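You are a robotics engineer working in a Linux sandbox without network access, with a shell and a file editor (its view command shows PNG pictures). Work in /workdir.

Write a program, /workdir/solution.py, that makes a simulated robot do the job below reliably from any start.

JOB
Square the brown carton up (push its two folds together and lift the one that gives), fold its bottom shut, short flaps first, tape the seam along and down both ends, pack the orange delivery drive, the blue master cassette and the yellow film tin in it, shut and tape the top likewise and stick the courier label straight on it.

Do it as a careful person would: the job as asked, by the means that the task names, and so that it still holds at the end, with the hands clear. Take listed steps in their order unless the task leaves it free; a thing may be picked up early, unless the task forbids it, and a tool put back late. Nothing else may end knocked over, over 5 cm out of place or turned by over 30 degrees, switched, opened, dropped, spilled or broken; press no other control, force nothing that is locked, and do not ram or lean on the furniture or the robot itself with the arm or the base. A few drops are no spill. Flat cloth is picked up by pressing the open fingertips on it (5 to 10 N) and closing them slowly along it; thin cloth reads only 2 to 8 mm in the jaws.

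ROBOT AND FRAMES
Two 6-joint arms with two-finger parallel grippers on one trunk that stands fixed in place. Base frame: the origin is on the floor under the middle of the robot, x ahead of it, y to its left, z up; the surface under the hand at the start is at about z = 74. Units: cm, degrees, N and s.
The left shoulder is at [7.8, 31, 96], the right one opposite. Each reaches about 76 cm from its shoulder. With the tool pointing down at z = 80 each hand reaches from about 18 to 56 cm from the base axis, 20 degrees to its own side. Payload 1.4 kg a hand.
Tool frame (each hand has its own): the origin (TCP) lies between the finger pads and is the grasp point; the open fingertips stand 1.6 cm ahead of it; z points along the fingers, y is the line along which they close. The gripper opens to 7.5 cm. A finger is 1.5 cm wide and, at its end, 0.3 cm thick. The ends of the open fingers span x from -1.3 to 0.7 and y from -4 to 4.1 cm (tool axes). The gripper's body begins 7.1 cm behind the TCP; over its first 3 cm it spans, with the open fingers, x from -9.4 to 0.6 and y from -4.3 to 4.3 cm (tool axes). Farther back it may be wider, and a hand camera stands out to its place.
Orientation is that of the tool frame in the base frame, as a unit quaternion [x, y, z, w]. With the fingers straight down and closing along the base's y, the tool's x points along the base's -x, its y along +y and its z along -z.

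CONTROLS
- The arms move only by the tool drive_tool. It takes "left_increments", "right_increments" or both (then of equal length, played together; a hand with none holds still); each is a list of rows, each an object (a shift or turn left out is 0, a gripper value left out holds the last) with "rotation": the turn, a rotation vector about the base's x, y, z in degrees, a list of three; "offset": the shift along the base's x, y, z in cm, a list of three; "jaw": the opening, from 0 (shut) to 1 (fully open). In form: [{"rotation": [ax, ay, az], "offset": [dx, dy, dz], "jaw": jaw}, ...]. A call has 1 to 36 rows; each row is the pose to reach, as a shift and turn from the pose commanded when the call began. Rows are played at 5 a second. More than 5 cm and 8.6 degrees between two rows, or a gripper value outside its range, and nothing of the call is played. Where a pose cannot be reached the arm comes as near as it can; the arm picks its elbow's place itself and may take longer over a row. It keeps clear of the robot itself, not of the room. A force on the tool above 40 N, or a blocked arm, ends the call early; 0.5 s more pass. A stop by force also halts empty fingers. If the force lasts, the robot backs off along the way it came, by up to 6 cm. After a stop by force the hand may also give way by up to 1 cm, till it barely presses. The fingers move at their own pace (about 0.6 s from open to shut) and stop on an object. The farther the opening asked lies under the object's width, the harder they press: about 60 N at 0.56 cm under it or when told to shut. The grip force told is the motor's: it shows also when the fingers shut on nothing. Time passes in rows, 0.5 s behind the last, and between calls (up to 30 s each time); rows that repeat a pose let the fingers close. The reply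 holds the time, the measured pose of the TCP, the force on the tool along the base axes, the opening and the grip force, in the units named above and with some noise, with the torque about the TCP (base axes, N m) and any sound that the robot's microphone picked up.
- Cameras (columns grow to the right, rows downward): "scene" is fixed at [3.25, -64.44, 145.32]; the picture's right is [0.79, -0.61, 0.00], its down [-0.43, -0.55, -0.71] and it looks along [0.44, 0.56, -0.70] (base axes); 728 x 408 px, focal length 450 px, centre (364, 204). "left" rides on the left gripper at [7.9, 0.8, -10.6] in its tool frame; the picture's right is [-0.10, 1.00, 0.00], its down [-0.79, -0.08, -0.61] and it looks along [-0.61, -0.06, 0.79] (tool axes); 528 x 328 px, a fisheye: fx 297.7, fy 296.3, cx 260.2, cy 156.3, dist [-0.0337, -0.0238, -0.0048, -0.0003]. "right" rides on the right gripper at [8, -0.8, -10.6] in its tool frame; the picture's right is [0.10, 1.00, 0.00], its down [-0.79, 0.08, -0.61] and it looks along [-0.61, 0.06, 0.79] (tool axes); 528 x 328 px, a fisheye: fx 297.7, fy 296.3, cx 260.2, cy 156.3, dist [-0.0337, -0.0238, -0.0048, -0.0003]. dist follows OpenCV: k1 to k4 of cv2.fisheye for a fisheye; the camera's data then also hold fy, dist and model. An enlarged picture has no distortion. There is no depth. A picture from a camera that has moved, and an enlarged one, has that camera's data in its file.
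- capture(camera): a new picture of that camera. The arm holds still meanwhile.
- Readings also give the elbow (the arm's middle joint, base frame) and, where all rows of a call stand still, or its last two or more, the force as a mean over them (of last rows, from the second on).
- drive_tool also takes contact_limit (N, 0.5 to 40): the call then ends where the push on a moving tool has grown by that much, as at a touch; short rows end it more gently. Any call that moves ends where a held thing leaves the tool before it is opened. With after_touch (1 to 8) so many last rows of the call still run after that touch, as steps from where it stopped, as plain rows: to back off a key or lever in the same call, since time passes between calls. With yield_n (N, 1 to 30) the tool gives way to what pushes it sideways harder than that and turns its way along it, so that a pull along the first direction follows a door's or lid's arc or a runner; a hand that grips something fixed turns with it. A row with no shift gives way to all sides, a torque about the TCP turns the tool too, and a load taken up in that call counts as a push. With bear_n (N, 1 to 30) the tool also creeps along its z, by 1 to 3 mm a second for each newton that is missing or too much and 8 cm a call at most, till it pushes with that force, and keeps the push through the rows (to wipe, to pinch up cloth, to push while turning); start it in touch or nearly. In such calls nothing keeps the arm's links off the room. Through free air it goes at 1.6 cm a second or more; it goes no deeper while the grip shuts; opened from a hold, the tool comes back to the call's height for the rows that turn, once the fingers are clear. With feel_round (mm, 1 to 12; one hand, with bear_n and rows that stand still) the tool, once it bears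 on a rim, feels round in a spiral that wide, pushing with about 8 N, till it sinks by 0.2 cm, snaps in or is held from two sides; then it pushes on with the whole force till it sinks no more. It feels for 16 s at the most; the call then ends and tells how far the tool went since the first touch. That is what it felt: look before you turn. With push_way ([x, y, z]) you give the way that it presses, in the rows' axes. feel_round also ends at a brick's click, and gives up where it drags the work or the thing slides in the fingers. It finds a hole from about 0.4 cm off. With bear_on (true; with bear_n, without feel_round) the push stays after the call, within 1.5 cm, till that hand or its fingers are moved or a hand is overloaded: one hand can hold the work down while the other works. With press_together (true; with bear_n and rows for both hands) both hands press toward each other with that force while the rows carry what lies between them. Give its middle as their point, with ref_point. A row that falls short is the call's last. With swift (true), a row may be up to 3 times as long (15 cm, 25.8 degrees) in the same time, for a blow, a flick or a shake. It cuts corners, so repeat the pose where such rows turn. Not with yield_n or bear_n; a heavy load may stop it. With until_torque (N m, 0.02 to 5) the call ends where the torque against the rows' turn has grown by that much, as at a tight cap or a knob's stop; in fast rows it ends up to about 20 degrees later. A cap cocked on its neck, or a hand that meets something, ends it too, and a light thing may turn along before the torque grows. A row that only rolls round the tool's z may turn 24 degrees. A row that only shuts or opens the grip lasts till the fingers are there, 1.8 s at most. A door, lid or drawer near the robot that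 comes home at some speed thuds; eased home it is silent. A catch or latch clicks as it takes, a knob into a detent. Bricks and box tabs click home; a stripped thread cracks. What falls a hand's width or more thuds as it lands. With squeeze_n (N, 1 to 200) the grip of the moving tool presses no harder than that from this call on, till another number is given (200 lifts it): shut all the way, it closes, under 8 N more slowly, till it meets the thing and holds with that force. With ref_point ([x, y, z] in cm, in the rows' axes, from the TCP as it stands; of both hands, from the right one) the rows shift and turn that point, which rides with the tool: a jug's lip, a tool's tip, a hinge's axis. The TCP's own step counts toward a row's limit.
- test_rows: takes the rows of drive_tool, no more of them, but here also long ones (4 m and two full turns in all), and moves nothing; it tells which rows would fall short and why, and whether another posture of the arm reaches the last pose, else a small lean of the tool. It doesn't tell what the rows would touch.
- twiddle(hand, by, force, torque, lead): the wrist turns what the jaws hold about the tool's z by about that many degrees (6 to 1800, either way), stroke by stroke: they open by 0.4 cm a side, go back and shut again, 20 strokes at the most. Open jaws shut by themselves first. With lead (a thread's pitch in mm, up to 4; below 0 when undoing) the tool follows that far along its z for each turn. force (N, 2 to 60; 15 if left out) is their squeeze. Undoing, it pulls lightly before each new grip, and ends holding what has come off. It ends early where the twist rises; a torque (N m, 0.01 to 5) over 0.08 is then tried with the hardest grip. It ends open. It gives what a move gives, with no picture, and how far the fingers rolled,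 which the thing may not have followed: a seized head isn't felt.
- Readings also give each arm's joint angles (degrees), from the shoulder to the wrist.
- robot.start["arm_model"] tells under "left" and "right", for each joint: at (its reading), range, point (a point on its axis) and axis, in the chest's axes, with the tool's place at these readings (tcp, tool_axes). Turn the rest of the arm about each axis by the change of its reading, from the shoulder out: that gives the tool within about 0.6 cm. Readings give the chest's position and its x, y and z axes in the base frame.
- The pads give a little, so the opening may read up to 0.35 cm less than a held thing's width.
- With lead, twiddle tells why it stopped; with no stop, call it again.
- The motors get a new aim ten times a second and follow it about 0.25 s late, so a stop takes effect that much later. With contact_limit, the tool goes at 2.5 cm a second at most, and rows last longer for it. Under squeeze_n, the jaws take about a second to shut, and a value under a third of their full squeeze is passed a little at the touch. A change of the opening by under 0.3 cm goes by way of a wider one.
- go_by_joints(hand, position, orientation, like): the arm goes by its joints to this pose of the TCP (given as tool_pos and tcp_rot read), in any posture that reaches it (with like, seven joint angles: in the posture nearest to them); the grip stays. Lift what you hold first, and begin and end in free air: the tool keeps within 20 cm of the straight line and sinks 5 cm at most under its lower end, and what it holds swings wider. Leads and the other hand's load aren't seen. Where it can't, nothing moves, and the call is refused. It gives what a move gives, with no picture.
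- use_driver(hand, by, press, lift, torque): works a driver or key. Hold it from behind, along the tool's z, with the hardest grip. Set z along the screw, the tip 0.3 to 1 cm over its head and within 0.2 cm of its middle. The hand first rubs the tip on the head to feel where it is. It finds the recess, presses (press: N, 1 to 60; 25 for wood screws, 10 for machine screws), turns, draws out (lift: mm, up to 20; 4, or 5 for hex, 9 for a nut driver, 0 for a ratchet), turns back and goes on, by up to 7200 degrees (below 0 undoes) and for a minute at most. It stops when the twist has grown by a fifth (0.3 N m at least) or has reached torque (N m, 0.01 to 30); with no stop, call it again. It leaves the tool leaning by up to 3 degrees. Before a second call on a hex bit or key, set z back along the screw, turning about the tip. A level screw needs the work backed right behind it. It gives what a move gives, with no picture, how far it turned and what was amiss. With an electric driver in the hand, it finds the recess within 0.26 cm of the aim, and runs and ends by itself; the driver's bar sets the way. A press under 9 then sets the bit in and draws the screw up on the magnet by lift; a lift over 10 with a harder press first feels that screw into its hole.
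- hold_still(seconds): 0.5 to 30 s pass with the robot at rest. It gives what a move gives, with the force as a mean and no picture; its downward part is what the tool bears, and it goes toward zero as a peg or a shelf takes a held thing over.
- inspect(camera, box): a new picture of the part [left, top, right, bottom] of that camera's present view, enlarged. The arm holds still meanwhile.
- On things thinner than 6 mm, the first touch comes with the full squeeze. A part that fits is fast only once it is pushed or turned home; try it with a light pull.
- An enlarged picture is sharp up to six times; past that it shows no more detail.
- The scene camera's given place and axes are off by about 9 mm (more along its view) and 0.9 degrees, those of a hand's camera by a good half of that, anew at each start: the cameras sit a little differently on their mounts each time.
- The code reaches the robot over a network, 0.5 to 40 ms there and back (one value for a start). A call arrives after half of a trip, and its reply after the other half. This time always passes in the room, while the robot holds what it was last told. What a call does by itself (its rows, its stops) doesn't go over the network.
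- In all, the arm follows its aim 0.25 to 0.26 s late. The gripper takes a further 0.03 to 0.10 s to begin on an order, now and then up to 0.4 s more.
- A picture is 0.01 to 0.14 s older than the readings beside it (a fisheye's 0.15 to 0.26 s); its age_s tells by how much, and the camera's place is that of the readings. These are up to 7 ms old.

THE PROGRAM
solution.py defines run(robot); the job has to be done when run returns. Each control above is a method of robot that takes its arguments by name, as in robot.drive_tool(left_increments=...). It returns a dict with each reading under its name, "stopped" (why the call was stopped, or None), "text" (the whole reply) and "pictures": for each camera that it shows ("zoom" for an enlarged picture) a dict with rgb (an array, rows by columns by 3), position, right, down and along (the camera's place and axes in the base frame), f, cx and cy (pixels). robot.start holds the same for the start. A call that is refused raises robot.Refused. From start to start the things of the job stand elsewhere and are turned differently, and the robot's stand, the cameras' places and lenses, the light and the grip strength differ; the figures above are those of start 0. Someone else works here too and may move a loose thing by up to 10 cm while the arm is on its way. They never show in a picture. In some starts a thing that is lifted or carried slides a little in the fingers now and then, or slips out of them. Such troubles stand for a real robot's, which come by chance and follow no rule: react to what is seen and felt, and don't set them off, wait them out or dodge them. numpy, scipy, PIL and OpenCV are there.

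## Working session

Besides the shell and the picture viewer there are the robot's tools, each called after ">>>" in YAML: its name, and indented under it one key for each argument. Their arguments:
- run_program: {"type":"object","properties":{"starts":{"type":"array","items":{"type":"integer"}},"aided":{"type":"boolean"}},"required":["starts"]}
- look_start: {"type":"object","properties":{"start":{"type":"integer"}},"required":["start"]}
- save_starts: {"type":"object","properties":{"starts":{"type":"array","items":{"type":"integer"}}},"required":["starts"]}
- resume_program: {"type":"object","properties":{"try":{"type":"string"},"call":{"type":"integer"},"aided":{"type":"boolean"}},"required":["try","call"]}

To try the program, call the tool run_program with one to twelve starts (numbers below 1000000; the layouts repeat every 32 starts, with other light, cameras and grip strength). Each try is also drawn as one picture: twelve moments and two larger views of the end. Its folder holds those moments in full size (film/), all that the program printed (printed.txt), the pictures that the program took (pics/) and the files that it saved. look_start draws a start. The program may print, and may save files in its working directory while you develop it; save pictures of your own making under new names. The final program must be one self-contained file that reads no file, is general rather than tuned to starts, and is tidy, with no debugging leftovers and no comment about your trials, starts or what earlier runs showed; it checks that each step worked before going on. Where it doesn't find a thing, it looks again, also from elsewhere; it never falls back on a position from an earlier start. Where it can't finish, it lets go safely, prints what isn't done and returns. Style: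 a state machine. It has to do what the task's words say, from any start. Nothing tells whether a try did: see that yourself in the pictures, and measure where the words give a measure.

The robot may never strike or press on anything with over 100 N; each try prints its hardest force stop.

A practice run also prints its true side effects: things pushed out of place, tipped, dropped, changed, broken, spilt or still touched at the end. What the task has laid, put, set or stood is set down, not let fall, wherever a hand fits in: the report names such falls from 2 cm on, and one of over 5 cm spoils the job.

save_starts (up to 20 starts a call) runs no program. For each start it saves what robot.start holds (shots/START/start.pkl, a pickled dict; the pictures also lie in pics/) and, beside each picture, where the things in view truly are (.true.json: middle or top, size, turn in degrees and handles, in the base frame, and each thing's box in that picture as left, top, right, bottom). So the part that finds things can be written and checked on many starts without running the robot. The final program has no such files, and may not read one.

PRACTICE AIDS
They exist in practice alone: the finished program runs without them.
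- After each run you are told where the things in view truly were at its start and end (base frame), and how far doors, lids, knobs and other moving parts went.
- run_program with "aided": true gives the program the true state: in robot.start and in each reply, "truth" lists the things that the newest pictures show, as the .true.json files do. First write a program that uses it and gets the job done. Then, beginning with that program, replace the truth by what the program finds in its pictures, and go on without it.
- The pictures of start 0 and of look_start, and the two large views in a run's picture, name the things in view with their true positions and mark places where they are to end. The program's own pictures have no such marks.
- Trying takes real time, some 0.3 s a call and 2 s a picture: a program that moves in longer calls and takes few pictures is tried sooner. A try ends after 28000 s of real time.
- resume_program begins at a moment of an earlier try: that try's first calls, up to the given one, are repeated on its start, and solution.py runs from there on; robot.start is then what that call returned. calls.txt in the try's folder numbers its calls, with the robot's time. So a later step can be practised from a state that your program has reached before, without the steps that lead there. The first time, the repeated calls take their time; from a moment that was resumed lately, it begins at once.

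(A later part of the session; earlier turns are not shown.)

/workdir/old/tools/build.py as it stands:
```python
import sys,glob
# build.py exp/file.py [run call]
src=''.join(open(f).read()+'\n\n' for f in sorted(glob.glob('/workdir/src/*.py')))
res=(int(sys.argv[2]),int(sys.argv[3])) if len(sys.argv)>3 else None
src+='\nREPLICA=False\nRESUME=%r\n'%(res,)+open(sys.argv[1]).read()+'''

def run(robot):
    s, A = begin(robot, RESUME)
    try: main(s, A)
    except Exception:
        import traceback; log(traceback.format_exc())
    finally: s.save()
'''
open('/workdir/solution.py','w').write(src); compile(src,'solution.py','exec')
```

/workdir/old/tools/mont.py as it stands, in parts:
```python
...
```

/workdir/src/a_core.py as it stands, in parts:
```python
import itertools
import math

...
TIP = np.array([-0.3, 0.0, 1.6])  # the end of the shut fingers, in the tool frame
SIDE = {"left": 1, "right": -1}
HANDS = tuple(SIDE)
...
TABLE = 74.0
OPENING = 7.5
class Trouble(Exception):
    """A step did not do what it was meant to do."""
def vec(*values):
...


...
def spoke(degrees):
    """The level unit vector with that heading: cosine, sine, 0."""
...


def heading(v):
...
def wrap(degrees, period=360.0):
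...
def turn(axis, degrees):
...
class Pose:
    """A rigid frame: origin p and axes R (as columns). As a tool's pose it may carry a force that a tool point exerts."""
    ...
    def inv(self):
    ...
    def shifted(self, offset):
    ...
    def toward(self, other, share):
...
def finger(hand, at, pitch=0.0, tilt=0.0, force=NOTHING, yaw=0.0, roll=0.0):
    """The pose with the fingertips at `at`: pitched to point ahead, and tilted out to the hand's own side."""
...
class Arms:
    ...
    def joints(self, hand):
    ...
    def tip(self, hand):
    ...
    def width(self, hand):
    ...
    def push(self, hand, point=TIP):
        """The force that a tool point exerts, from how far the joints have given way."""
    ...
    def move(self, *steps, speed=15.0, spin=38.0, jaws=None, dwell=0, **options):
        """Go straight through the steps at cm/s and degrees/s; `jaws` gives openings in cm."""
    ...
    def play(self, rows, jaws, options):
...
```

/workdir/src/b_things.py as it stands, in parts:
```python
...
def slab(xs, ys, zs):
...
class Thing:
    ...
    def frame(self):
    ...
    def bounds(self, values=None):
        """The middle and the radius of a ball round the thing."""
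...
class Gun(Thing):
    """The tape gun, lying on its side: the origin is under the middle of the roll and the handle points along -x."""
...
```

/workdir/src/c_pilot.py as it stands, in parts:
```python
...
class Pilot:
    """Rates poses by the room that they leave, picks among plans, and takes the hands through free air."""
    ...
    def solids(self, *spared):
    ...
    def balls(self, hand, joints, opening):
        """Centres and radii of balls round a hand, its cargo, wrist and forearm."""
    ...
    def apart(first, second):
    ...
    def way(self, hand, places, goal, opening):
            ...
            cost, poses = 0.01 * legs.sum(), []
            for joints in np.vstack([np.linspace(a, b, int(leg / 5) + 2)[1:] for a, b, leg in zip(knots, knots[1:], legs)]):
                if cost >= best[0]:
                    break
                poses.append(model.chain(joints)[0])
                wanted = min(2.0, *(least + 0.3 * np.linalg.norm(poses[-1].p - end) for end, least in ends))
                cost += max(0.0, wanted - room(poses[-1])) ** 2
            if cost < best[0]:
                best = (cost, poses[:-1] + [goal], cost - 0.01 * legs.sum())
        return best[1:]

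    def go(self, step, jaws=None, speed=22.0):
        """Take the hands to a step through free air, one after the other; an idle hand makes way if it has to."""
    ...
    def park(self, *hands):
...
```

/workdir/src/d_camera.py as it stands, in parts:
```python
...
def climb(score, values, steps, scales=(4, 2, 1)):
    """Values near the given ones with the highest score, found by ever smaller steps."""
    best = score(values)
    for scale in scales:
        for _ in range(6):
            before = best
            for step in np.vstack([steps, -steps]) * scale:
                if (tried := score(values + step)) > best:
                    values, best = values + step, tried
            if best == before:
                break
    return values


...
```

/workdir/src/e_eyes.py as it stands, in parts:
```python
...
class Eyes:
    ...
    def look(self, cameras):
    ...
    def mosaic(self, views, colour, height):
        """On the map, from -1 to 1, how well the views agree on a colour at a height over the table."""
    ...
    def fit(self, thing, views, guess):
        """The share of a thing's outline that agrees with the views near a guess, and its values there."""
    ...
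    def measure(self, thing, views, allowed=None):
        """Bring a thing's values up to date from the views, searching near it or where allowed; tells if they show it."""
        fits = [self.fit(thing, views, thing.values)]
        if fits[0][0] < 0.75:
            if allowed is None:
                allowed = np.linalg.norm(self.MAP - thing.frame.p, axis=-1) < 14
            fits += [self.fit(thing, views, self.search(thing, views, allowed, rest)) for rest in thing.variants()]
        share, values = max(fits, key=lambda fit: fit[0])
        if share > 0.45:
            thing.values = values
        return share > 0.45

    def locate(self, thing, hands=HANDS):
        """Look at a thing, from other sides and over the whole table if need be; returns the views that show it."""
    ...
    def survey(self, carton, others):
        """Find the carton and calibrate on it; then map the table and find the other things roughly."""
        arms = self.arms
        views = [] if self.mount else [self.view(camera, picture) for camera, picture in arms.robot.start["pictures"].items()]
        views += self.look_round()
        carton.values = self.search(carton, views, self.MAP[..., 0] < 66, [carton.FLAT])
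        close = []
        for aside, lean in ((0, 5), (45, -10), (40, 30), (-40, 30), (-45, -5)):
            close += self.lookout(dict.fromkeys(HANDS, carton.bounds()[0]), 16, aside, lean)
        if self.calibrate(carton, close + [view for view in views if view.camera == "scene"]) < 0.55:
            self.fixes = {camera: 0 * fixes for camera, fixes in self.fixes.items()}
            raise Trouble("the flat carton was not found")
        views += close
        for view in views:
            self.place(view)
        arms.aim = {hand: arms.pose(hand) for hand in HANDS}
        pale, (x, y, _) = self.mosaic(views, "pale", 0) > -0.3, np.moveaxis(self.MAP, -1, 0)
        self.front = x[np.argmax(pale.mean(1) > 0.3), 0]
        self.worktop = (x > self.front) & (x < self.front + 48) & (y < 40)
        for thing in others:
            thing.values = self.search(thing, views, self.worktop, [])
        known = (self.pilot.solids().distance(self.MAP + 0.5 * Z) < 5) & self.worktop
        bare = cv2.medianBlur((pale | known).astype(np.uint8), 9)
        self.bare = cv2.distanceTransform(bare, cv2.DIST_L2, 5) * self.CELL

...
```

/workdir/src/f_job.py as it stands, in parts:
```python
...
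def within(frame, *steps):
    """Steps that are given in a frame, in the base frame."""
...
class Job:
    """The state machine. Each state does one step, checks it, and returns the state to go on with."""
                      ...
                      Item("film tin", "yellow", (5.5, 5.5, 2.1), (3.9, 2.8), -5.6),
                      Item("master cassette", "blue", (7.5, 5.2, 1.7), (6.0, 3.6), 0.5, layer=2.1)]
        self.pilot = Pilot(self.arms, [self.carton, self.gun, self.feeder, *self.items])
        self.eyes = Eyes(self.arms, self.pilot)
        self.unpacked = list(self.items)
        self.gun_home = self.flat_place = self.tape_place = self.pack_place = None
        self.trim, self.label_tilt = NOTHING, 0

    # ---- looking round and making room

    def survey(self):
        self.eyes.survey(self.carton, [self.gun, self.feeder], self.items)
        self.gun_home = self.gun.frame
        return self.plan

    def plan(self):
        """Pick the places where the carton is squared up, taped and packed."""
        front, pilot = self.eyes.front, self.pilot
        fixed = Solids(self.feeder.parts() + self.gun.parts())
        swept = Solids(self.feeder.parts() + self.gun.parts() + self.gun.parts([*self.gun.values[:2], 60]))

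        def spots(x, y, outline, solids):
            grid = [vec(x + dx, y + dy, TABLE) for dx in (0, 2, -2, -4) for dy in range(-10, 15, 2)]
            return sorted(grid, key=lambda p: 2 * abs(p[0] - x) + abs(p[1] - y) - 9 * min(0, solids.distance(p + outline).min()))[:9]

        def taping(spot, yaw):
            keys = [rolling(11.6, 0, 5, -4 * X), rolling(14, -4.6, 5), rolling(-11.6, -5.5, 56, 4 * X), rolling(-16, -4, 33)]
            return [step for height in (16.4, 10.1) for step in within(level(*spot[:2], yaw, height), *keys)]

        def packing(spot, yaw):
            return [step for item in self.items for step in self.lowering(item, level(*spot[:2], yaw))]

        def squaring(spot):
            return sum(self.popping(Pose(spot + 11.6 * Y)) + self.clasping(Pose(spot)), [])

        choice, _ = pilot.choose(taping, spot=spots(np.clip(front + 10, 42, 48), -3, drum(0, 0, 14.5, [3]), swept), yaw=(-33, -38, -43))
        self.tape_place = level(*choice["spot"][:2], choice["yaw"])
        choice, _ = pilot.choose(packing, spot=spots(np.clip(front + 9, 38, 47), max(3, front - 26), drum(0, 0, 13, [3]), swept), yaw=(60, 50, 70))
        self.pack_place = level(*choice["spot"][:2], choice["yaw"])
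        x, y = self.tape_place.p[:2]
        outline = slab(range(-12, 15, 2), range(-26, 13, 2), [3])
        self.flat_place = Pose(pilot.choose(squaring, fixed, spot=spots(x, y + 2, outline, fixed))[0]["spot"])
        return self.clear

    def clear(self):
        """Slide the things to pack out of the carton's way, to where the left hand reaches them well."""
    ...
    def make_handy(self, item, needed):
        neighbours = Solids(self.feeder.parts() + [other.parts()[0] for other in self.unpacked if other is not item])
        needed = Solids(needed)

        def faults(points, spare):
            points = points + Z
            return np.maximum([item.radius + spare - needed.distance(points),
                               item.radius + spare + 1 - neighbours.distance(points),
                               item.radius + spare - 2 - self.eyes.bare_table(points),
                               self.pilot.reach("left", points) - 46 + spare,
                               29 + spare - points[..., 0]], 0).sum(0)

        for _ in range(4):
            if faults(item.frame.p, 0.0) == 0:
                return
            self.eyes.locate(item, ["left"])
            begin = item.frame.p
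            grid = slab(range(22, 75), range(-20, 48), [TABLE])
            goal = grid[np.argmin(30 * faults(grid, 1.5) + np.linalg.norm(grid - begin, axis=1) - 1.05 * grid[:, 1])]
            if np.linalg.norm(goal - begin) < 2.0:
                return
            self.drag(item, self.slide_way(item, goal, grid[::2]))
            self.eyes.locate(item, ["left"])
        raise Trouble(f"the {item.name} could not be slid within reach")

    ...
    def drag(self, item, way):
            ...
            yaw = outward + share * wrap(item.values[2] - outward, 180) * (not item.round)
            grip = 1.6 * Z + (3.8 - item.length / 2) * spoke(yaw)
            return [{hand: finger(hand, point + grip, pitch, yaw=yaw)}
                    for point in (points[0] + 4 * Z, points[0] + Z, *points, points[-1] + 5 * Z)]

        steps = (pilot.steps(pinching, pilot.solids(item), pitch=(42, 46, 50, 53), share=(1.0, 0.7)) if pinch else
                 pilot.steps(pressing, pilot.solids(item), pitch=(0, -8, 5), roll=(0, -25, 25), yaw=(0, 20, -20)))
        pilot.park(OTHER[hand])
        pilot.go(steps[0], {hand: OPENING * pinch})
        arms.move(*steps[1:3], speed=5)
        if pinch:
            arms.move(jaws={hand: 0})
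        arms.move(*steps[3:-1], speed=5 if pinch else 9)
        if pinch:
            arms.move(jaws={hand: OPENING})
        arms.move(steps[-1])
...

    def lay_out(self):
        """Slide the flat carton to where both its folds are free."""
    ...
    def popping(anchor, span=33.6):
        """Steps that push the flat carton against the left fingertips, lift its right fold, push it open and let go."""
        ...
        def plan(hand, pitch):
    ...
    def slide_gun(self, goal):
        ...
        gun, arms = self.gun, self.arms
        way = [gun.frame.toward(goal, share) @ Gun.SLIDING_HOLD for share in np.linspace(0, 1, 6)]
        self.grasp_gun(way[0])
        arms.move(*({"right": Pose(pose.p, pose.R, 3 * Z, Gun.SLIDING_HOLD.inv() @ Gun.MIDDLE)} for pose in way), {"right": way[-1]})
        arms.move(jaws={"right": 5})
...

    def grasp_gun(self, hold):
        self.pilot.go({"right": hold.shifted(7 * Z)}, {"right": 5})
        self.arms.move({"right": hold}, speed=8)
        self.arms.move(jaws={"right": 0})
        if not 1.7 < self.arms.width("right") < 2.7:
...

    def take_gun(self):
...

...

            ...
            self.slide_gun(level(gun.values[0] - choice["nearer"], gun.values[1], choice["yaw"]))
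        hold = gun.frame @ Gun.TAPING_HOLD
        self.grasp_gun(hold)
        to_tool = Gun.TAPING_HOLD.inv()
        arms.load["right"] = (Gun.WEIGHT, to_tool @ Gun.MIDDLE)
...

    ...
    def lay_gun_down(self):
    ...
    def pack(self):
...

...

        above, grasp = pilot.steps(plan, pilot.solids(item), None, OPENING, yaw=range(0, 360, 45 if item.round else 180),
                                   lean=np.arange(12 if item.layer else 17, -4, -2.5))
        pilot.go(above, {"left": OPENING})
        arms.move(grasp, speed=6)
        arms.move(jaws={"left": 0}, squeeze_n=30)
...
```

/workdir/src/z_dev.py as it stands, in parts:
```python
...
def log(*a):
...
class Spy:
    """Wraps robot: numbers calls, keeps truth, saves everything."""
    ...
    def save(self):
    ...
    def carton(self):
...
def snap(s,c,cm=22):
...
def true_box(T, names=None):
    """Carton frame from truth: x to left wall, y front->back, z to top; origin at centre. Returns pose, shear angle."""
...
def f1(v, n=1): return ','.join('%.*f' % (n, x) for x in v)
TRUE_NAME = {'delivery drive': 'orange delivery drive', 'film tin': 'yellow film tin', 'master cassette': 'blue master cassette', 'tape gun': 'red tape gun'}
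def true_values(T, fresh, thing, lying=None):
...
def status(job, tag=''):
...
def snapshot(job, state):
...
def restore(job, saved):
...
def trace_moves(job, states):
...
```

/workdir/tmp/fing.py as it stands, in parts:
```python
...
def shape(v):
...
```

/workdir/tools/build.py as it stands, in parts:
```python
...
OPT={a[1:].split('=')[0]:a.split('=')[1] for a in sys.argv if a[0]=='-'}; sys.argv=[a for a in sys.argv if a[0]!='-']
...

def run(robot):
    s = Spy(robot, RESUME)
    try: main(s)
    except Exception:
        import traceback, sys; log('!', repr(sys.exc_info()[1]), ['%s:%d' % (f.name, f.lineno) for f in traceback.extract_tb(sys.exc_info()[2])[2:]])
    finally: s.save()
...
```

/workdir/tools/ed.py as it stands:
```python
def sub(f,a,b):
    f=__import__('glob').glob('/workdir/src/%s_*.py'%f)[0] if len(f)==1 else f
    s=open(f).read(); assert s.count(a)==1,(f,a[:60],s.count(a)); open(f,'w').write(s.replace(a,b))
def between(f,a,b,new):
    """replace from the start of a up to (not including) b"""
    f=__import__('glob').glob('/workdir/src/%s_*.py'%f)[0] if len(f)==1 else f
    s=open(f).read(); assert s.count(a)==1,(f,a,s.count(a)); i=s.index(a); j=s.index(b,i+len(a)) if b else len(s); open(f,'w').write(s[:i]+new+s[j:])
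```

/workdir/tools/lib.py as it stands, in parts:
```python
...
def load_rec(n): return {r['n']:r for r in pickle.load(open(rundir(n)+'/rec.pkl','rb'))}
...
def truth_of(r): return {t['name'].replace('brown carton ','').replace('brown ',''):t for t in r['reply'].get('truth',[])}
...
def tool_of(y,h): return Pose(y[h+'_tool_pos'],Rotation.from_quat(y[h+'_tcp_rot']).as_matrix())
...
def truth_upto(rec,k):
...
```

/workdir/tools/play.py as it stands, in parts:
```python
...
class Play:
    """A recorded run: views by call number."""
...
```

View /workdir/tmp/a.png

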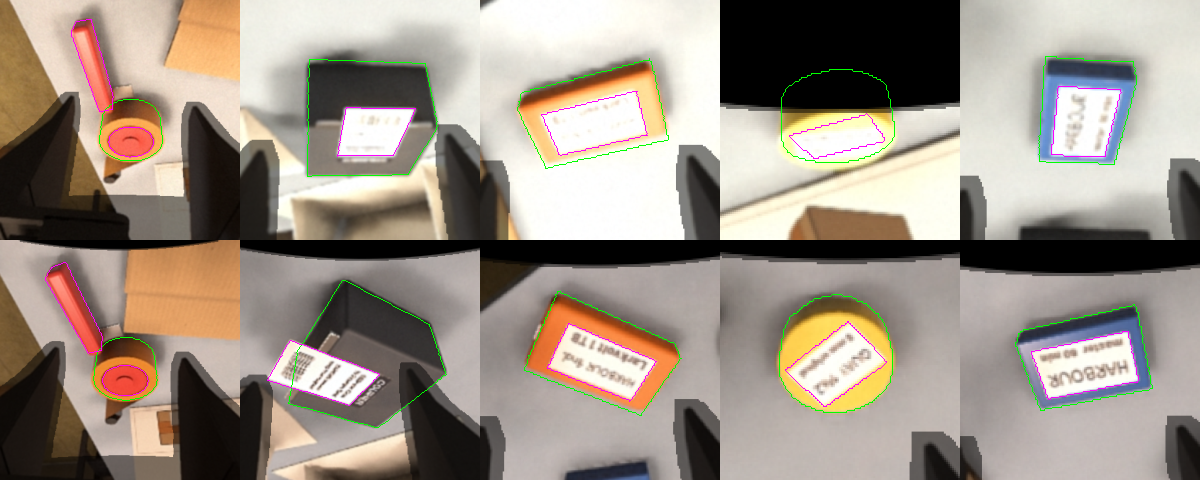

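```bash
cd /workdir && cat > tmp/e.py <<'E'
exec(open('/workdir/tools/ed.py').read())
between('e','        pale, (x, y, _) =','        self.worktop = (x','''        pale, (x, y, _) = self.mosaic(views, "pale", 0), np.moveaxis(self.MAP, -1, 0)
        self.front = x[np.argmax((pale > 0.2).mean(1) > 0.25), 0]
''')
sub('e','(pale | known).astype','((pale > -0.3) & (x > self.front) | known).astype')
sub('e','''        if share > 0.45:
            thing.values = values
        return share > 0.45''','''        if share > 0.4:
            thing.values = values
        return share > 0.4''')
sub('a','import itertools\n','import collections\nimport itertools\n')
between('f','    # ---- looking round and making room','    def plan(self):','''    def run(self):
        again = {self.square_up: self.lay_out, self.stand_up: self.lay_out, self.take_gun: self.long_flaps,
                 self.tape: self.long_flaps}
        state, troubles = self.survey, collections.Counter()
        while state:
            try:
                state = state()
            except (Trouble, self.arms.robot.Refused) as trouble:
                print(f"{state.__name__}: {trouble}")
                troubles[state] += 1
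                if not self.recover() or troubles[state] > 3:
                    print(f"Not done: {state.__name__} and the steps after it.")
                    return
                state = again.get(state, state)

    def recover(self):
        """Put down what the hands hold, take them away and look at the carton; tells whether that went well."""
        arms, pilot = self.arms, self.pilot
        for _ in range(3):
            try:
                for hand in HANDS:
                    pose, empty = arms.pose(hand), not len(pilot.cargo[hand])
                    arms.move({hand: pose}, jaws={hand: min(arms.width(hand) + 1.5, OPENING)} if empty else {})
                    if pose.p[2] < TABLE + 25:
                        arms.move({hand: pose.shifted(4 * Z - 2 * pose.R[:, 2])}, speed=8)
                if self.gun not in pilot.things:
                    self.lay_gun_down()
                pilot.park()
                if self.gun_home:
                    self.eyes.locate(self.carton)
                return True
            except (Trouble, arms.robot.Refused) as trouble:
                print(f"recover: {trouble}")
        return False

    def come_to(self, thing, hand, plan, opening):
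        """Go to the first of the steps that plan() gives and look again from there; returns the steps planned anew."""
        for _ in range(4):
            self.pilot.go(plan()[0], {hand: opening})
            before = thing.frame.p
            if not self.eyes.measure(thing, self.eyes.look([hand])):
                self.eyes.locate(thing, [hand])
            if np.linalg.norm(thing.frame.p - before) < 1.5:
                steps = plan()
                self.pilot.go(steps[0], {hand: opening})
                return steps
        raise Trouble(f"the {thing.name} does not stay in its place")

    # ---- looking round and making room

    def survey(self):
        self.eyes.survey(self.carton, [self.gun, self.feeder, *self.items])
        self.eyes.locate(self.gun, ["right"])
        for thing in (self.feeder, *self.items):
            self.eyes.locate(thing, ["left"])
        self.gun_home = self.gun.frame
        return self.plan

''')
between('f','''            self.eyes.locate(item, ["left"])
            begin = item.frame.p''','            grid = slab(range(22','''            begin = item.frame.p
''')
sub('f','''        pilot.go(steps[0], {hand: OPENING * pinch})
''','''        self.come_to(item, hand, lambda: steps, OPENING * pinch)
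        if np.linalg.norm(item.frame.p - points[0]) > 0.9:
            return
''')
sub('f','''        for _ in range(4):
            if faults(''','''        for _ in range(6):
            if faults(''')
between('f','''        way = [gun.frame.toward(goal, share)''','''        arms.move(*({"right": Pose(pose.p''','''        self.grasp_gun(Gun.SLIDING_HOLD)
        way = [gun.frame.toward(goal, share) @ Gun.SLIDING_HOLD for share in np.linspace(0, 1, 6)]
''')
between('f','''        self.pilot.go({"right": hold.shifted(7 * Z)}, {"right": 5})''','''        self.arms.move(jaws={"right": 0})''','''        steps = self.come_to(self.gun, "right", lambda: within(self.gun.frame, {"right": hold.shifted(9 * Z)}, {"right": hold}), 6)
        self.arms.move(steps[1], speed=8)
''')
sub('f','''        hold = gun.frame @ Gun.TAPING_HOLD
        self.grasp_gun(hold)
        to_tool = Gun.TAPING_HOLD.inv()''','''        self.grasp_gun(Gun.TAPING_HOLD)
        hold, to_tool = arms.aim["right"], Gun.TAPING_HOLD.inv()''')
between('f','''        above, grasp = pilot.steps(plan''','''        arms.move(grasp''','''        above, grasp = self.come_to(item, "left", lambda: pilot.steps(
            plan, pilot.solids(item), None, OPENING, yaw=range(0, 360, 45 if item.round else 180),
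            lean=np.arange(12 if item.layer else 17, -4, -2.5)), OPENING)
''')
open('/workdir/src/f_job.py','a').write('''

def run(robot):
    Job(robot).run()
''')
E
python3 tmp/e.py; cat > exp/a2.py <<'E'
# whole job with real vision; logs errors against the truth (if aided)
import functools, builtins
def instrument(job,s):
    E=job.eyes; aided=bool(s.T); inner=E.measure; fit=E.fit; F=[]
    def f(*a): r=fit(*a); F.append(r); return r
    def measure(t,views,*a):
        F.clear(); ok=inner(t,views,*a); sh,v=max(F,key=lambda r:r[0]); e=0*v
        if aided:
            try: e=v-true_values(s.T,s.fresh,t); e[2]=wrap(e[2],180)*(t.name!='film tin')
            except Exception: pass
        if not ok or sh<.5 or (abs(e)>vec(.7,.7,3,4)[:len(e)]).any(): log('  #%d see %s %s %.2f err %s'%(s.n,t.name.split()[-1],'' if ok else 'NO',sh,f1(e)))
        return ok
    E.measure,E.fit=measure,f
    globals()['print']=lambda *a,**k: builtins.print(*a,**k) if 'file' in k else (log('!! #%d'%s.n,*a),aided and status(job,'  '))
    def wrapstate(name):
        g=getattr(job,name)
        @functools.wraps(g)
        def state():
            t0=time.process_time(); nxt=g()
            if aided: status(job,'== %s'%name)
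            else: log('#%d t%.0f == %s'%(s.n,job.arms.reading['t'],name))
            snapshot(job,nxt and nxt.__name__); s.save()
            if name=='plan': log('  front %.0f flat'%E.front,f1(job.flat_place.p[:2],0),'tape',f1(job.tape_place.p[:2],0),'%.0f'%heading(job.tape_place.R[:,0]),'pack',f1(job.pack_place.p[:2],0),'%.0f'%heading(job.pack_place.R[:,0]))
            if name=='pack' and aided:
                B,_=true_box(s.T,s.fresh); log('  ',[f1(B.inv()@s.T[TRUE_NAME[t.name]]['centre'])+' t%.0f'%s.T[TRUE_NAME[t.name]]['tilt'] for t in job.items if t not in job.unpacked])
            if name in OPT.get('v','').split(','): snap(s,job.carton.bounds()[0],18)
            return None if name==OPT.get('u') else nxt
        setattr(job,name,state)
    for n in STATES: 
        if hasattr(job,n): wrapstate(n)
    if 'r' in OPT:
        left=[int(OPT['r'])]; rec=job.recover
        def recover(*a):
            left[0]-=1
            if left[0]<0: snap(s,job.carton.bounds()[0],25); return False
            return rec(*a)
        job.recover=recover
STATES='survey plan clear lay_out square_up stand_up short_flaps long_flaps take_gun tape lay_gun_down turn_over pack take_label stick_label tidy'.split()
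def main(s):
    job=Job(s); instrument(job,s); trace_moves(job,OPT.get('t','').split(','))
    if s.saved: name=restore(job,s.saved); job.survey=getattr(job,OPT.get('s') or name)
    job.run(); log('cpu %.0f'%time.process_time())
E
cat > tools/logs.sh <<'E'
#!/bin/bash
# logs.sh [run] [grep -v pattern]: logs of all starts of a run
cd /workdir; r=${1:-$(ls runs | tail -1 | cut -c1-3)}; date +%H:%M
for d in runs/${r}_*; do echo "--- $d"; grep -v -E "${2:-^$}" $d/log.txt | cut -c1-190; done
E
chmod +x tools/logs.sh; python3 tools/build.py exp/a2.py -r=1
```

```text
(no output)
```

>>> run_program:
  starts: [2,5,11]
  aided: true

```text
start 2: the program ran to its end; ended at 29 s after 32 calls; force stops 0; side effects: none; picture: runs/053_start2/film.png
truly, at the start (base frame, cm): brown carton middle [39.4, -21.0, 74.2], turned -83.0 degrees; orange delivery drive middle [31.7, -2.7, 75.0], turned -84.0 degrees; brown carton inside top [35.2, -21.5, 80.8], turned -83.0 degrees; blue master cassette middle [40.3, -2.5, 74.8], turned -101.0 degrees; yellow film tin middle [49.2, -4.3, 75.0], turned 149.0 degrees; courier label middle [57.5, 8.2, 81.5], turned -79.0 degrees; brown carton left bottom flap middle [31.3, -18.4, 74.8], turned to 0.0 degrees (shut 90.0, open 0.0); brown carton front bottom flap middle [31.3, -22.0, 74.2], turned to 0.0 degrees (shut 90.0, open 0.0); brown carton left wall middle [39.0, -17.5, 74.8], turned to 2.0 degrees (shut 90.0, open 0.0); brown carton back bottom flap middle [32.8, -34.9, 75.0], turned to 0.0 degrees (shut 90.0, open 0.0); brown carton left top flap middle [46.7, -16.6, 74.8], turned to 0.0 degrees (shut 90.0, open 0.0); brown carton back wall middle [40.9, -33.9, 75.0], turned to 178.0 degrees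 (shut 90.0, open 0.0); brown carton front top flap middle [47.5, -20.1, 74.2], turned to 0.0 degrees (shut 90.0, open 0.0); yellow t-shirt middle [47.8, 46.3, 77.2], its own corners (two of the hem, then the upper outer ends) [[45.4, 43.6, 74.1], [46.4, 49.4, 74.1], [44.9, 55.4, 74.1], [52.4, 41.6, 74.1]], the middle of its top edge [49.0, 48.0, 79.8], 20% lying open; brown carton back top flap middle [49.0, -33.0, 75.0], turned to 0.0 degrees (shut 90.0, open 0.0); carton leaflet middle [71.7, -25.0, 87.3], turned -88.0 degrees
truly, at the end (base frame, cm): brown carton middle [39.4, -21.0, 74.2], turned -83.0 degrees; orange delivery drive middle [31.7, -2.7, 75.0], turned -84.0 degrees; brown carton inside top [35.2, -21.5, 80.8], turned -83.0 degrees; blue master cassette middle [40.3, -2.5, 74.8], turned -101.0 degrees; yellow film tin middle [49.2, -4.3, 75.0], turned 149.0 degrees; courier label middle [57.5, 8.2, 81.5], turned -79.0 degrees; brown carton left wall middle [39.0, -17.5, 74.8], turned to 2.0 degrees (shut 90.0, open 0.0); brown carton left bottom flap middle [31.3, -18.4, 74.8], turned to 0.0 degrees (shut 90.0, open 0.0); brown carton left top flap middle [46.7, -16.6, 74.8], turned to 0.0 degrees (shut 90.0, open 0.0); brown carton front bottom flap middle [31.3, -22.0, 74.2], turned to 0.0 degrees (shut 90.0, open 0.0); brown carton front top flap middle [47.5, -20.1, 74.2], turned to 0.0 degrees (shut 90.0, open 0.0); brown carton back bottom flap middle [32.8, -34.9, 75.0], turned to 0.0 degrees (shut 90.0, open 0.0); label feeder middle [60.8, 8.8, 77.7], turned -79.0 degrees; brown carton back wall middle [40.9, -33.9, 75.0], turned to 178.0 degrees (shut 90.0, open 0.0); brown carton back top flap middle [49.0, -33.0, 75.0], turned to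 0.0 degrees (shut 90.0, open 0.0); carton leaflet middle [71.7, -25.0, 87.3], turned -88.0 degrees
truly, parts that move: brown carton left bottom flap turns from 90 (shut) to 0 (open) degrees: 0 at the start, 0 to 0 on the way, 0 at the end; brown carton front bottom flap turns from 90 (shut) to 0 (open) degrees: 0 at the start, 0 to 0 on the way, 0 at the end; brown carton left wall turns from 90 (shut) to 0 (open) degrees: 2 at the start, 2 to 2 on the way, 2 at the end; brown carton back bottom flap turns from 90 (shut) to 0 (open) degrees: 0 at the start, 0 to 0 on the way, 0 at the end; brown carton left top flap turns from 90 (shut) to 0 (open) degrees: 0 at the start, 0 to 0 on the way, 0 at the end; brown carton back wall turns from 90 (shut) to 0 (open) degrees: 178 at the start, 178 to 178 on the way, 178 at the end; brown carton front top flap turns from 90 (shut) to 0 (open) degrees: 0 at the start, 0 to 0 on the way, 0 at the end; brown carton back top flap turns from 90 (shut) to 0 (open) degrees: 0 at the start, 0 to 0 on the way, 0 at the end

start 5: the program ran to its end; ended at 212 s after 177 calls; force stops 0; side effects: none; picture: runs/053_start5/film.png
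truly, at the start (base frame, cm): orange delivery drive middle [38.9, 9.4, 75.0], turned 58.0 degrees; brown carton inside top [47.9, -6.2, 80.8], turned -93.0 degrees; blue master cassette middle [40.5, 21.5, 74.8], turned -37.0 degrees; yellow film tin middle [53.3, 9.1, 75.0], turned 163.0 degrees; courier label middle [62.1, 20.7, 81.5], turned -57.0 degrees; brown carton front bottom flap middle [44.0, -6.0, 74.2], turned to 0.0 degrees (shut 90.0, open 0.0); brown carton left bottom flap middle [44.6, -2.5, 74.8], turned to 0.0 degrees (shut 90.0, open 0.0); brown carton back bottom flap middle [43.3, -19.0, 75.0], turned to 0.0 degrees (shut 90.0, open 0.0); brown carton right bottom flap middle [43.5, -22.5, 74.4], turned to -0.0 degrees (shut 90.0, open 0.0); brown carton left wall middle [52.3, -2.9, 74.8], turned to 2.0 degrees (shut 90.0, open 0.0); brown carton back wall middle [51.4, -19.4, 75.0], turned to 178.0 degrees (shut 90.0, open 0.0); brown carton left top flap middle [60.1, -3.3, 74.8], turned to 0.0 degrees (shut 90.0, open 0.0); brown carton front top flap middle [60.3, -6.9, 74.2], turned to 0.0 degrees (shut 90.0, open 0.0); brown carton back top flap middle [59.6, -19.8, 75.0], turned to 0.0 degrees (shut 90.0, open 0.0); brown carton right top flap middle [59.0, -23.3, 74.4], turned to -0.0 degrees (shut 90.0, open 0.0); red tape gun middle [48.1, -37.0, 76.9], turned 1.0 degrees
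truly, at the end (base frame, cm): brown carton middle [41.1, 0.3, 74.2], turned -88.0 degrees; orange delivery drive middle [38.6, 34.1, 75.0], turned 63.0 degrees; brown carton inside top [36.9, 0.1, 80.9], turned -88.0 degrees; blue master cassette middle [41.0, 46.4, 74.8], turned 0.0 degrees; yellow film tin middle [49.1, 34.5, 75.0], turned 138.0 degrees; courier label middle [62.1, 20.7, 81.5], turned -57.0 degrees; brown carton right bottom flap middle [34.0, -16.5, 74.4], turned to -0.1 degrees (shut 90.0, open 0.0); brown carton left wall middle [41.0, 3.8, 74.8], turned to 2.0 degrees (shut 90.0, open 0.0); brown carton left bottom flap middle [33.2, 3.5, 74.8], turned to 0.0 degrees (shut 90.0, open 0.0); brown carton back bottom flap middle [33.5, -13.0, 75.0], turned to 0.4 degrees (shut 90.0, open 0.0); brown carton right wall middle [41.7, -16.2, 74.4], turned to 2.0 degrees (shut 90.0, open 0.0); brown carton back wall middle [41.6, -12.7, 75.0], turned to 178.0 degrees (shut 90.0, open 0.0); brown carton front bottom flap middle [33.0, 0.0, 74.2], turned to 0.3 degrees (shut 90.0, open 0.0); brown carton left top flap middle [48.7, 4.1, 74.8], turned to 0.4 degrees (shut 90.0, open 0.0); brown carton front top flap middle [49.2, 0.6, 74.2], turned to 0.0 degrees (shut 90.0, open 0.0); brown carton right top flap middle [49.5, -15.9, 74.4], turned to -0.1 degrees (shut 90.0, open 0.0)
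truly, parts that move: brown carton front bottom flap turns from 90 (shut) to 0 (open) degrees: 0 at the start, 0 to 0.7 on the way, 0.3 at the end; brown carton left bottom flap turns from 90 (shut) to 0 (open) degrees: 0 at the start, -0.3 to 0 on the way, 0 at the end; brown carton back bottom flap turns from 90 (shut) to 0 (open) degrees: 0 at the start, -0.2 to 0.4 on the way, 0.4 at the end; brown carton right bottom flap turns from 90 (shut) to 0 (open) degrees: -0 at the start, -0.1 to 0.5 on the way, -0.1 at the end; brown carton left wall turns from 90 (shut) to 0 (open) degrees: 2 at the start, 2 to 2 on the way, 2 at the end; brown carton back wall turns from 90 (shut) to 0 (open) degrees: 178 at the start, 178 to 178 on the way, 178 at the end; brown carton left top flap turns from 90 (shut) to 0 (open) degrees: 0 at the start, 0 to 0.4 on the way, 0.4 at the end; brown carton front top flap turns from 90 (shut) to 0 (open) degrees: 0 at the start, 0 to 0.1 on the way, 0 at the end

start 11: the program ran to its end; ended at 16 s after 19 calls; force stops 0; side effects: none; picture: runs/053_start11/film.png
truly, at the start (base frame, cm): brown carton middle [41.5, -15.3, 74.2], turned -105.0 degrees; orange delivery drive middle [35.2, 14.0, 75.0], turned -151.0 degrees; brown carton inside top [37.5, -14.3, 80.8], turned -105.0 degrees; blue master cassette middle [47.7, 6.1, 74.8], turned -114.0 degrees; yellow film tin middle [41.0, 24.3, 75.0], turned -63.0 degrees; courier label middle [62.8, 13.0, 81.5], turned -50.0 degrees; brown carton back bottom flap middle [30.4, -25.8, 75.0], turned to 0.0 degrees (shut 90.0, open 0.0); brown carton front bottom flap middle [33.7, -13.3, 74.2], turned to 0.0 degrees (shut 90.0, open 0.0); brown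 carton back wall middle [38.3, -27.9, 75.0], turned to 178.0 degrees (shut 90.0, open 0.0); brown carton left bottom flap middle [34.9, -10.0, 74.8], turned to 0.0 degrees (shut 90.0, open 0.0); brown carton left wall middle [42.4, -11.9, 74.8], turned to 2.0 degrees (shut 90.0, open 0.0); brown carton right bottom flap middle [29.9, -29.3, 74.4], turned to -0.0 degrees (shut 90.0, open 0.0); brown carton right wall middle [37.4, -31.3, 74.4], turned to 2.0 degrees (shut 90.0, open 0.0); brown carton back top flap middle [46.1, -29.9, 75.0], turned to 0.0 degrees (shut 90.0, open 0.0); brown carton front top flap middle [49.4, -17.4, 74.2], turned to 0.0 degrees (shut 90.0, open 0.0); brown carton left top flap middle [49.9, -13.9, 74.8], turned to 0.0 degrees (shut 90.0, open 0.0)
truly, at the end (base frame, cm): brown carton middle [41.5, -15.3, 74.2], turned -105.0 degrees; orange delivery drive middle [35.2, 14.0, 75.0], turned -151.0 degrees; brown carton inside top [37.5, -14.3, 80.8], turned -105.0 degrees; blue master cassette middle [47.7, 6.1, 74.8], turned -114.0 degrees; yellow film tin middle [41.0, 24.3, 75.0], turned -63.0 degrees; courier label middle [62.8, 13.0, 81.5], turned -50.0 degrees; brown carton left bottom flap middle [34.9, -10.0, 74.8], turned to 0.0 degrees (shut 90.0, open 0.0); brown carton left wall middle [42.4, -11.9, 74.8], turned to 2.0 degrees (shut 90.0, open 0.0); brown carton front bottom flap middle [33.7, -13.3, 74.2], turned to 0.0 degrees (shut 90.0, open 0.0); brown carton back bottom flap middle [30.4, -25.8, 75.0], turned to 0.0 degrees (shut 90.0, open 0.0); brown carton left top flap middle [49.9, -13.9, 74.8], turned to 0.0 degrees (shut 90.0, open 0.0); brown carton back wall middle [38.3, -27.9, 75.0], turned to 178.0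 degrees (shut 90.0, open 0.0); brown carton right bottom flap middle [29.9, -29.3, 74.4], turned to -0.0 degrees (shut 90.0, open 0.0); brown carton front top flap middle [49.4, -17.4, 74.2], turned to 0.0 degrees (shut 90.0, open 0.0); brown carton right wall middle [37.4, -31.3, 74.4], turned to 2.0 degrees (shut 90.0, open 0.0); brown carton back top flap middle [46.1, -29.9, 75.0], turned to 0.0 degrees (shut 90.0, open 0.0)
truly, parts that move: brown carton back bottom flap turns from 90 (shut) to 0 (open) degrees: 0 at the start, 0 to 0 on the way, 0 at the end; brown carton front bottom flap turns from 90 (shut) to 0 (open) degrees: 0 at the start, 0 to 0 on the way, 0 at the end; brown carton back wall turns from 90 (shut) to 0 (open) degrees: 178 at the start, 178 to 178 on the way, 178 at the end; brown carton left bottom flap turns from 90 (shut) to 0 (open) degrees: 0 at the start, 0 to 0 on the way, 0 at the end; brown carton left wall turns from 90 (shut) to 0 (open) degrees: 2 at the start, 2 to 2 on the way, 2 at the end; brown carton right bottom flap turns from 90 (shut) to 0 (open) degrees: -0 at the start, -0 to -0 on the way, -0 at the end; brown carton right wall turns from 90 (shut) to 0 (open) degrees: 2 at the start, 2 to 2 on the way, 2 at the end; brown carton back top flap turns from 90 (shut) to 0 (open) degrees: 0 at the start, 0 to 0 on the way, 0 at the end
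```

```bash
cd /workdir && tools/logs.sh
```

```text
07:09
--- runs/053_start11
  #13 left hand out of reach, approached as far as the arm can: row 7 (row 7: the arm would meet the other arm; short by 2.9 cm and 3.0 degrees)
!! #13 survey: a pose was out of reach
#13 t12    R[3.4,22.8,-5.4] F-0,-0,-0 w7.5|  box 39.9,-21.6,74.6 y-14 r0 p90 th2
  #15 left hand out of reach, approached as far as the arm can: row 1 (row 1: the arm would meet the other arm; short by 1.5 cm and 0.0 degrees)
!! #15 recover: a pose was out of reach
#15 t13    R[3.4,22.8,-5.4] F-0,-0,-0 w7.5|  box 39.9,-21.6,74.6 y-14 r0 p90 th2
  #17 left hand out of reach, approached as far as the arm can: row 1 (row 1: the arm would meet the other arm; short by 1.5 cm and 0.0 degrees)
!! #17 recover: a pose was out of reach
#17 t15    R[3.4,22.8,-5.4] F-0,-0,-0 w7.5|  box 39.9,-21.6,74.6 y-14 r0 p90 th2
  #19 left hand out of reach, approached as far as the arm can: row 1 (row 1: the arm would meet the other arm; short by 1.3 cm and 0.0 degrees)
!! #19 recover: a pose was out of reach
#19 t16    R[3.4,22.9,-5.3] F-0,-1,-0 w7.5|  box 39.9,-21.6,74.6 y-14 r0 p90 th2
!! #19 Not done: survey and the steps after it.
#19 t16    R[3.4,22.9,-5.3] F-0,-1,-0 w7.5|  box 39.9,-21.6,74.6 y-14 r0 p90 th2
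cpu 2
--- runs/053_start2
  #13 left hand out of reach, approached as far as the arm can: row 6 (row 6: the arm would meet the other arm; short by 1.0 cm and 1.0 degrees)
!! #13 survey: a pose was out of reach
#13 t11     box 40.1,-27.5,74.6 y7 r0 p90 th2
  #31 left hand out of reach, approached as far as the arm can: row 6 (row 6: the arm would meet the other arm; short by 2.5 cm and 3.0 degrees)
!! #31 survey: a pose was out of reach
#31 t29     box 40.1,-27.5,74.6 y7 r0 p90 th2
!! #32 Not done: survey and the steps after it.
#32 t29     box 40.1,-27.5,74.6 y7 r0 p90 th2
cpu 3
--- runs/053_start5
  #42 see gun  0.69 err 0.4,-0.9,-1.1
#54 t58 == survey  box 51.8,-12.9,74.6 y-3 r0 p90 th2
#54 t58 == plan  box 51.8,-12.9,74.6 y-3 r0 p90 th2
  front 28 flat 42,-5 tape 42,-3 -33 pack 38,7 50
#85 t98 == clear  box 51.8,-12.9,74.6 y-3 r0 p90 th2
#102 t117 == lay_out  box 43.2,-11.2,74.6 y2 r0 p90 th2
!! #124 square_up: the carton stayed flat
#124 t148     box 42.8,-6.5,74.6 y1 r0 p90 th2
#154 t181 == lay_out L[13.2,17.8,-11.0] F0,1,-0 w7.5|  box 42.3,-10.8,74.6 y3 r0 p90 th2
!! #176 square_up: the carton stayed flat
#176 t211    L[16.7,18.1,-3.5] F0,0,-0 w7.5|  box 41.3,-6.2,74.6 y2 r0 p90 th2
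!! #177 Not done: square_up and the steps after it.
#177 t211    L[16.7,18.1,-3.5] F0,0,-0 w7.5|  box 41.3,-6.2,74.6 y2 r0 p90 th2
cpu 23
```

```bash
cd /workdir && cat >> tools/play.py <<'E'
def trace(run,st,a,b,k0=None):
    P=Play(run,st); P.state(k0 or b); P.T={}
    for k in range(a,b+1):
        r=P.rec.get(k)
        if not r or r['name']!='drive_tool': continue
        P.A.reading=r['reply']; P.n=k; P.T=truth_upto(P.rec,k); P.fresh=set(truth_of(r)); y=r['reply']
        print('#%d n%d'%(k,max(len(r['args'].get(h+'_increments',[])) for h in HANDS)),*['%s %s F%s'%(h[0],f1(P.A.tip(h)-74*Z),f1(y[h+'_force'],0)) for h in HANDS],Spy.carton(P),y.get('heard') or '')
E
cat > tmp/u.py <<'E'
exec(open('/workdir/tools/play.py').read())
trace(53,5,103,118); 
for run,st,k in((53,11,13),(53,2,13),(53,2,31),(52,10,19)):
    P=Play(run,st); P.A.reading=P.rec[k]['reply']; B=[P.job.pilot.balls(h,P.A.joints(h),7.5) for h in HANDS]
    d=np.linalg.norm(B[0][0][:,None]-B[1][0],axis=-1)-B[0][1][:,None]-B[1][1]
    print([P.A.joints(h).round() for h in HANDS],[(divmod(int(i),d.shape[1]),round(d.flat[i],1)) for i in np.argsort(d,None)[:3]],round(Pilot.apart(*B),1))
E
python3 tmp/u.py
```

```text
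#103 n7 l 42.4,6.2,4.1 F-3,1,2 r 28.8,-23.0,18.6 F-0,-1,-1 box 43.2,-11.2,74.6 y2 r0 p90 th2 
#104 n6 l 42.4,6.2,4.1 F-1,1,1 r 43.1,-29.7,3.9 F-4,0,0 box 43.2,-11.2,74.6 y2 r0 p90 th2 
#105 n5 l 42.0,6.2,-0.1 F1,0,6 r 43.3,-29.8,0.3 F-2,0,4 box 43.2,-11.2,74.6 y2 r0 p90 th2 
#106 n9 l 42.0,6.1,0.0 F1,4,4 r 42.9,-25.8,0.0 F2,-6,0 box 43.1,-9.6,74.6 y2 r0 p90 th2 
#107 n6 l 42.0,6.2,0.0 F0,4,3 r 43.0,-25.5,2.5 F1,-6,-0 box 43.1,-9.4,75.8 y2 r-4 p90 th2 
#108 n14 l 42.0,6.4,-0.1 F-1,7,5 r 42.9,-20.4,17.6 F-4,-8,2 box 43.0,-6.7,83.4 y2 r-32 p91 th2 
#109 n13 l 43.7,8.9,-0.1 F-0,18,11 r 42.6,-19.1,13.7 F-4,-23,9 box 43.7,-5.0,81.5 y-2 r-25 p90 th2 
#110 n8 l 41.8,9.5,4.7 F4,-0,-1 r 42.7,-20.5,16.7 F-3,-0,0 box 42.8,-6.5,74.6 y1 r0 p90 th2 
#111 n8 l 31.3,2.2,22.6 F3,-3,2 r 42.9,-20.4,16.8 F1,1,0 box 42.8,-6.5,74.6 y1 r0 p90 th2 
#112 n5 l 31.2,2.2,22.5 F1,-2,1 r 26.0,-18.6,19.5 F-1,-0,-0 box 42.8,-6.5,74.6 y1 r0 p90 th2 
#118 n4 l 37.9,9.6,19.1 F1,-0,2 r 26.0,-18.6,19.5 F0,-1,1 box 42.8,-6.5,74.6 y1 r0 p90 th2 
[array([49., 40., 60., 70., 90.,  0.]), array([24., 10., 91., 69., 90., -0.])] [((15, 6), np.float64(-2.4)), ((15, 15), np.float64(-2.2)), ((15, 10), np.float64(-2.1))] -4.6
[array([48., 34., 73., 55., 90.,  0.]), array([24.,  9., 92., 69., 90.,  0.])] [((15, 6), np.float64(-2.1)), ((15, 10), np.float64(-1.2)), ((15, 15), np.float64(-0.6))] -3.6
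[array([48., 34., 74., 55., 90.,  0.]), array([24., 10., 90., 70., 90.,  0.])] [((15, 6), np.float64(-1.9)), ((15, 10), np.float64(-1.0)), ((15, 15), np.float64(-0.3))] -3.5
[array([ 52.,  71.,  16.,  62.,  98., -54.]), array([  8.,  19.,  85.,  76.,  94., -41.])] [((15, 10), np.float64(-1.7)), ((15, 6), np.float64(-1.6)), ((15, 15), np.float64(-0.8))] -3.3
```

```bash
cd /workdir && grep -H -E "square_up|stayed flat" runs/04*/log.txt runs/050*/log.txt | cut -c1-140; cat > tmp/u.py <<'E'
exec(open('/workdir/tools/play.py').read())
class S: pass
for d in sorted(glob.glob('runs/0[0-5]*')):
    try: rec={r['n']:r for r in pickle.load(open(d+'/rec.pkl','rb'))}
    except Exception: continue
    ks=[k for k,r in rec.items() if truth_of(r).get('left wall',{}).get('now',0)>8]
    if not ks: continue
    k=ks[0]; key=(k,str(rec[k]['args'])[:200])
    if getattr(S,'l',0)==key: continue
    S.l=key; o=[]
    for j in (k-1,k):
        y=rec[j]['reply']
        if 'left_force' not in y: continue
        s=S(); s.T=truth_upto(rec,j); s.fresh=set(truth_of(rec[j])); o.append(' '.join('%s z%.1f t%.0f F%s'%(h[0],(tool_of(y,h)@TIP)[2]-74,-SIDE[h]*math.degrees(math.asin(tool_of(y,h).R[1,2])),f1(y[h+'_force'][1:],0)) for h in HANDS)+' '+' '.join(Spy.carton(s).split()[3:6:2]))
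    print(d[5:],k,' || '.join(o))
E
python3 tmp/u.py; grep -n "left wall\|'wall\|hinge" tools/replica.py | head; python3 tools/mont.py tmp/a.png runs/053_start5/my/177*.png -c 1 -s 1
```

```text
runs/046_start2/log.txt:#49 t76 == square_up cpu0 L[9.3,20.7,-9.6] F-0,-2,0 w0.0|  box 41.7,-8.1,79.2 y1 r0 p90 th48 top 1/0/0/0
006_start7 18 l z0.3 t51 F18,12 r z11.9 t-3 F-20,7 r-20 th2 || l z0.3 t50 F16,10 r z12.1 t1 F-15,20 r0 th65
007_start7 14 l z0.3 t50 F10,7 r z16.5 t-18 F-15,7 r-29 th2 || l z0.3 t50 F11,8 r z16.2 t-22 F-13,8 r-24 th14
046_start2 44 l z0.9 t52 F7,7 r z17.8 t-4 F-3,-1 r-32 th2 || l z0.9 t54 F8,8 r z12.4 t-11 F-2,1 r1 th105
38:        def hinge(n,ax,l,rg=''):
40:        def wall(n,l):   # wall along local -x from its hinge, outside is -y
43:                f='%s %s flap'%(n,e); t+='<body name="%s" pos="%s">'%(f,S(vec(-l/2,-.175,sg*hz)/100))+hinge(f,'%d 0 0'%-sg,l)+box((0,0,sg*3.32),(l/2-P.get('slot',.3),.175,3.32),den.replace('.55 .3','.62 .35' if sg>0 else '.45 .3')+' name="%s"'%f)+'</body>'
46:        body+='<body>'+hinge('left wall','0 0 -1',18,'range=".035 3.1"')+'<body pos="-.13 0 0" euler="0 0 3.14159265">'+wall('left',13)+'</body><body pos="-.13 0 0">'+hinge('back wall','0 0 1',9)+'<body pos="-.2 0 0" euler="0 0 3.14159265">'+wall('back',20)+'</body></body></body>'
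47:        body+='<body pos="-.2 0 0">'+hinge('right wall','0 0 -1',9)+wall('right',13)+'</body></body>'
48:        eq+='<joint joint1="left wall" joint2="right wall" solimp=".999 .9999 .001"/><joint joint1="left wall" joint2="back wall" solimp=".999 .9999 .001"/>'
```

```bash
cd /workdir; cat > tmp/e.py <<'E'
exec(open('/workdir/tools/ed.py').read())
sub('c','cost - 0.01 * legs.sum())\n        return best[1:]','cost - 0.01 * legs.sum())\n        return best[1], best[2] + max(0.0, -self.apart(self.balls(hand, downs[0], opening), beside)) ** 2')
E
python3 tmp/e.py; python3 -c "
exec(open('tools/lib.py').read())
T=truth_upto(load_rec((53,5)),102)
for k in('carton','left wall','back wall','right wall','left top flap','front top flap'): print({a:b for a,b in T[k].items() if a not in('name','box')})"
cat > exp/p1.py <<'E'
exec(open('/workdir/exp/a2.py').read())
def theta(s): return true_box(s.T,s.fresh)[1]
def flatten(job,s):
    A=job.arms; c=job.carton; c.values=true_values(s.T,s.fresh,c); F=c.frame@Pose(R=turn(Z,-90)); th=c.values[3]
    def st(t,gap=0,f=0):
        co,si,_=spoke(t); return within(F,{'left':finger('left',(0,10-13*co-3,.9+13*si+gap),15,10,vec(0,-si,-co)*f)})[0]
    job.pilot.park('right'); job.pilot.go(st(th,4),{'left':0}); A.move(st(th),*(st(t,0,3) for t in np.linspace(th,2,6)),st(2,0,6),st(2,5),speed=8)
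def trial(job,s,al,lt,rel,up=0):
    A=job.arms; c=job.carton; c.values=true_values(s.T,s.fresh,c)
    if abs(c.values[1]+5)>4 or abs(c.values[2]-90)>10: job.lay_out(); c.values=true_values(s.T,s.fresh,c)
    an=c.frame@Pose(11.6*X,turn(Z,-90)); lower,close,*_=job.popping(an)
    job.pilot.go(lower[0],dict.fromkeys(HANDS,0)); A.move(*lower[1:],speed=6); A.move(*close,speed=3)
    span=np.linalg.norm(A.tip('left')-A.tip('right')); an=Pose((*A.tip('left')[:2],TABLE),an.R)
    def st(a,F):
        d=turn(X,-a)@-Y; k=a/al
        return within(an,{'left':finger('left',.1*Z,10,30+k*(lt-30),vec(0,.6*F*d[1],-3-.3*F)),'right':finger('right',span*d+.1*Z,10,18+k*(rel-al-18),-F*d)})[0]
    A.move(st(5,8),speed=3); A.move(*(st(a,8) for a in np.linspace(5,al,4)),speed=6); o=[]
    for F in (11,14,17,20,23,26,29):
        A.move(st(al,F),speed=4); B,th=true_box(s.T,s.fresh)
        if F in(11,23,29) or th>3: o.append('F%d/%.0f a%.0f th%.0f e%.1f'%(F,np.linalg.norm(A.push('right')),-math.degrees(math.asin(B.R[2,0])),th,(B.inv()@A.tip('right'))[1]))
        if th>3 or B.p[2]<75: break
    log((al,lt,rel),'span %.1f'%span,*o)
    A.move({h:A.pose(h).shifted(vec(0,4*SIDE[h],1)) for h in HANDS},speed=8); A.move({h:A.pose(h).shifted(6*Z) for h in HANDS})
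    if theta(s)>3: flatten(job,s)
def main(s):
    job=Job(s); restore(job,s.saved)
    for a in eval(OPT['c']): trial(job,s,*a)
E
python3 tools/build.py exp/p1.py 53:5 102 "-c=[(30,50,20),(30,50,0),(30,50,-15),(30,50,40),(30,15,20),(8,30,20),(50,50,20)]"
```

```text
{'centre': [43.0, -4.7, 74.2], 'size': [20.0, 9.6, 0.4], 'yaw': -88.0, 'tilt': 0, 'foot_top_z': [74.0, 74.3]}
{'centre': [42.9, -1.2, 74.8], 'moves': 'turns', 'axis': [-1.0, -0.03, 0.0], 'pivot': [43.1, -7.7, 74.8], 'now': 2.0, 'shut_open': [90.0, 0.0]}
{'centre': [43.4, -17.7, 75.0], 'moves': 'turns', 'axis': [-1.0, -0.03, 0.0], 'pivot': [43.7, -27.7, 74.8], 'now': 178.0, 'shut_open': [90.0, 0.0]}
{'centre': [43.5, -21.2, 74.4], 'moves': 'turns', 'axis': [-1.0, -0.03, 0.0], 'pivot': [43.3, -14.7, 74.3], 'now': 2.0, 'shut_open': [90.0, 0.0]}
{'centre': [50.7, -1.0, 74.8], 'handles': [[53.1, -0.9, 74.8]], 'moves': 'turns', 'axis': [-0.03, 1.0, -0.03], 'pivot': [47.3, -1.1, 74.8], 'now': 0.0, 'shut_open': [90.0, 0.0]}
{'centre': [51.2, -4.5, 74.2], 'handles': [[53.6, -4.4, 74.2]], 'moves': 'turns', 'axis': [0.03, -1.0, 0.0], 'pivot': [47.8, -4.6, 74.2], 'now': 0.0, 'shut_open': [90.0, 0.0]}
```

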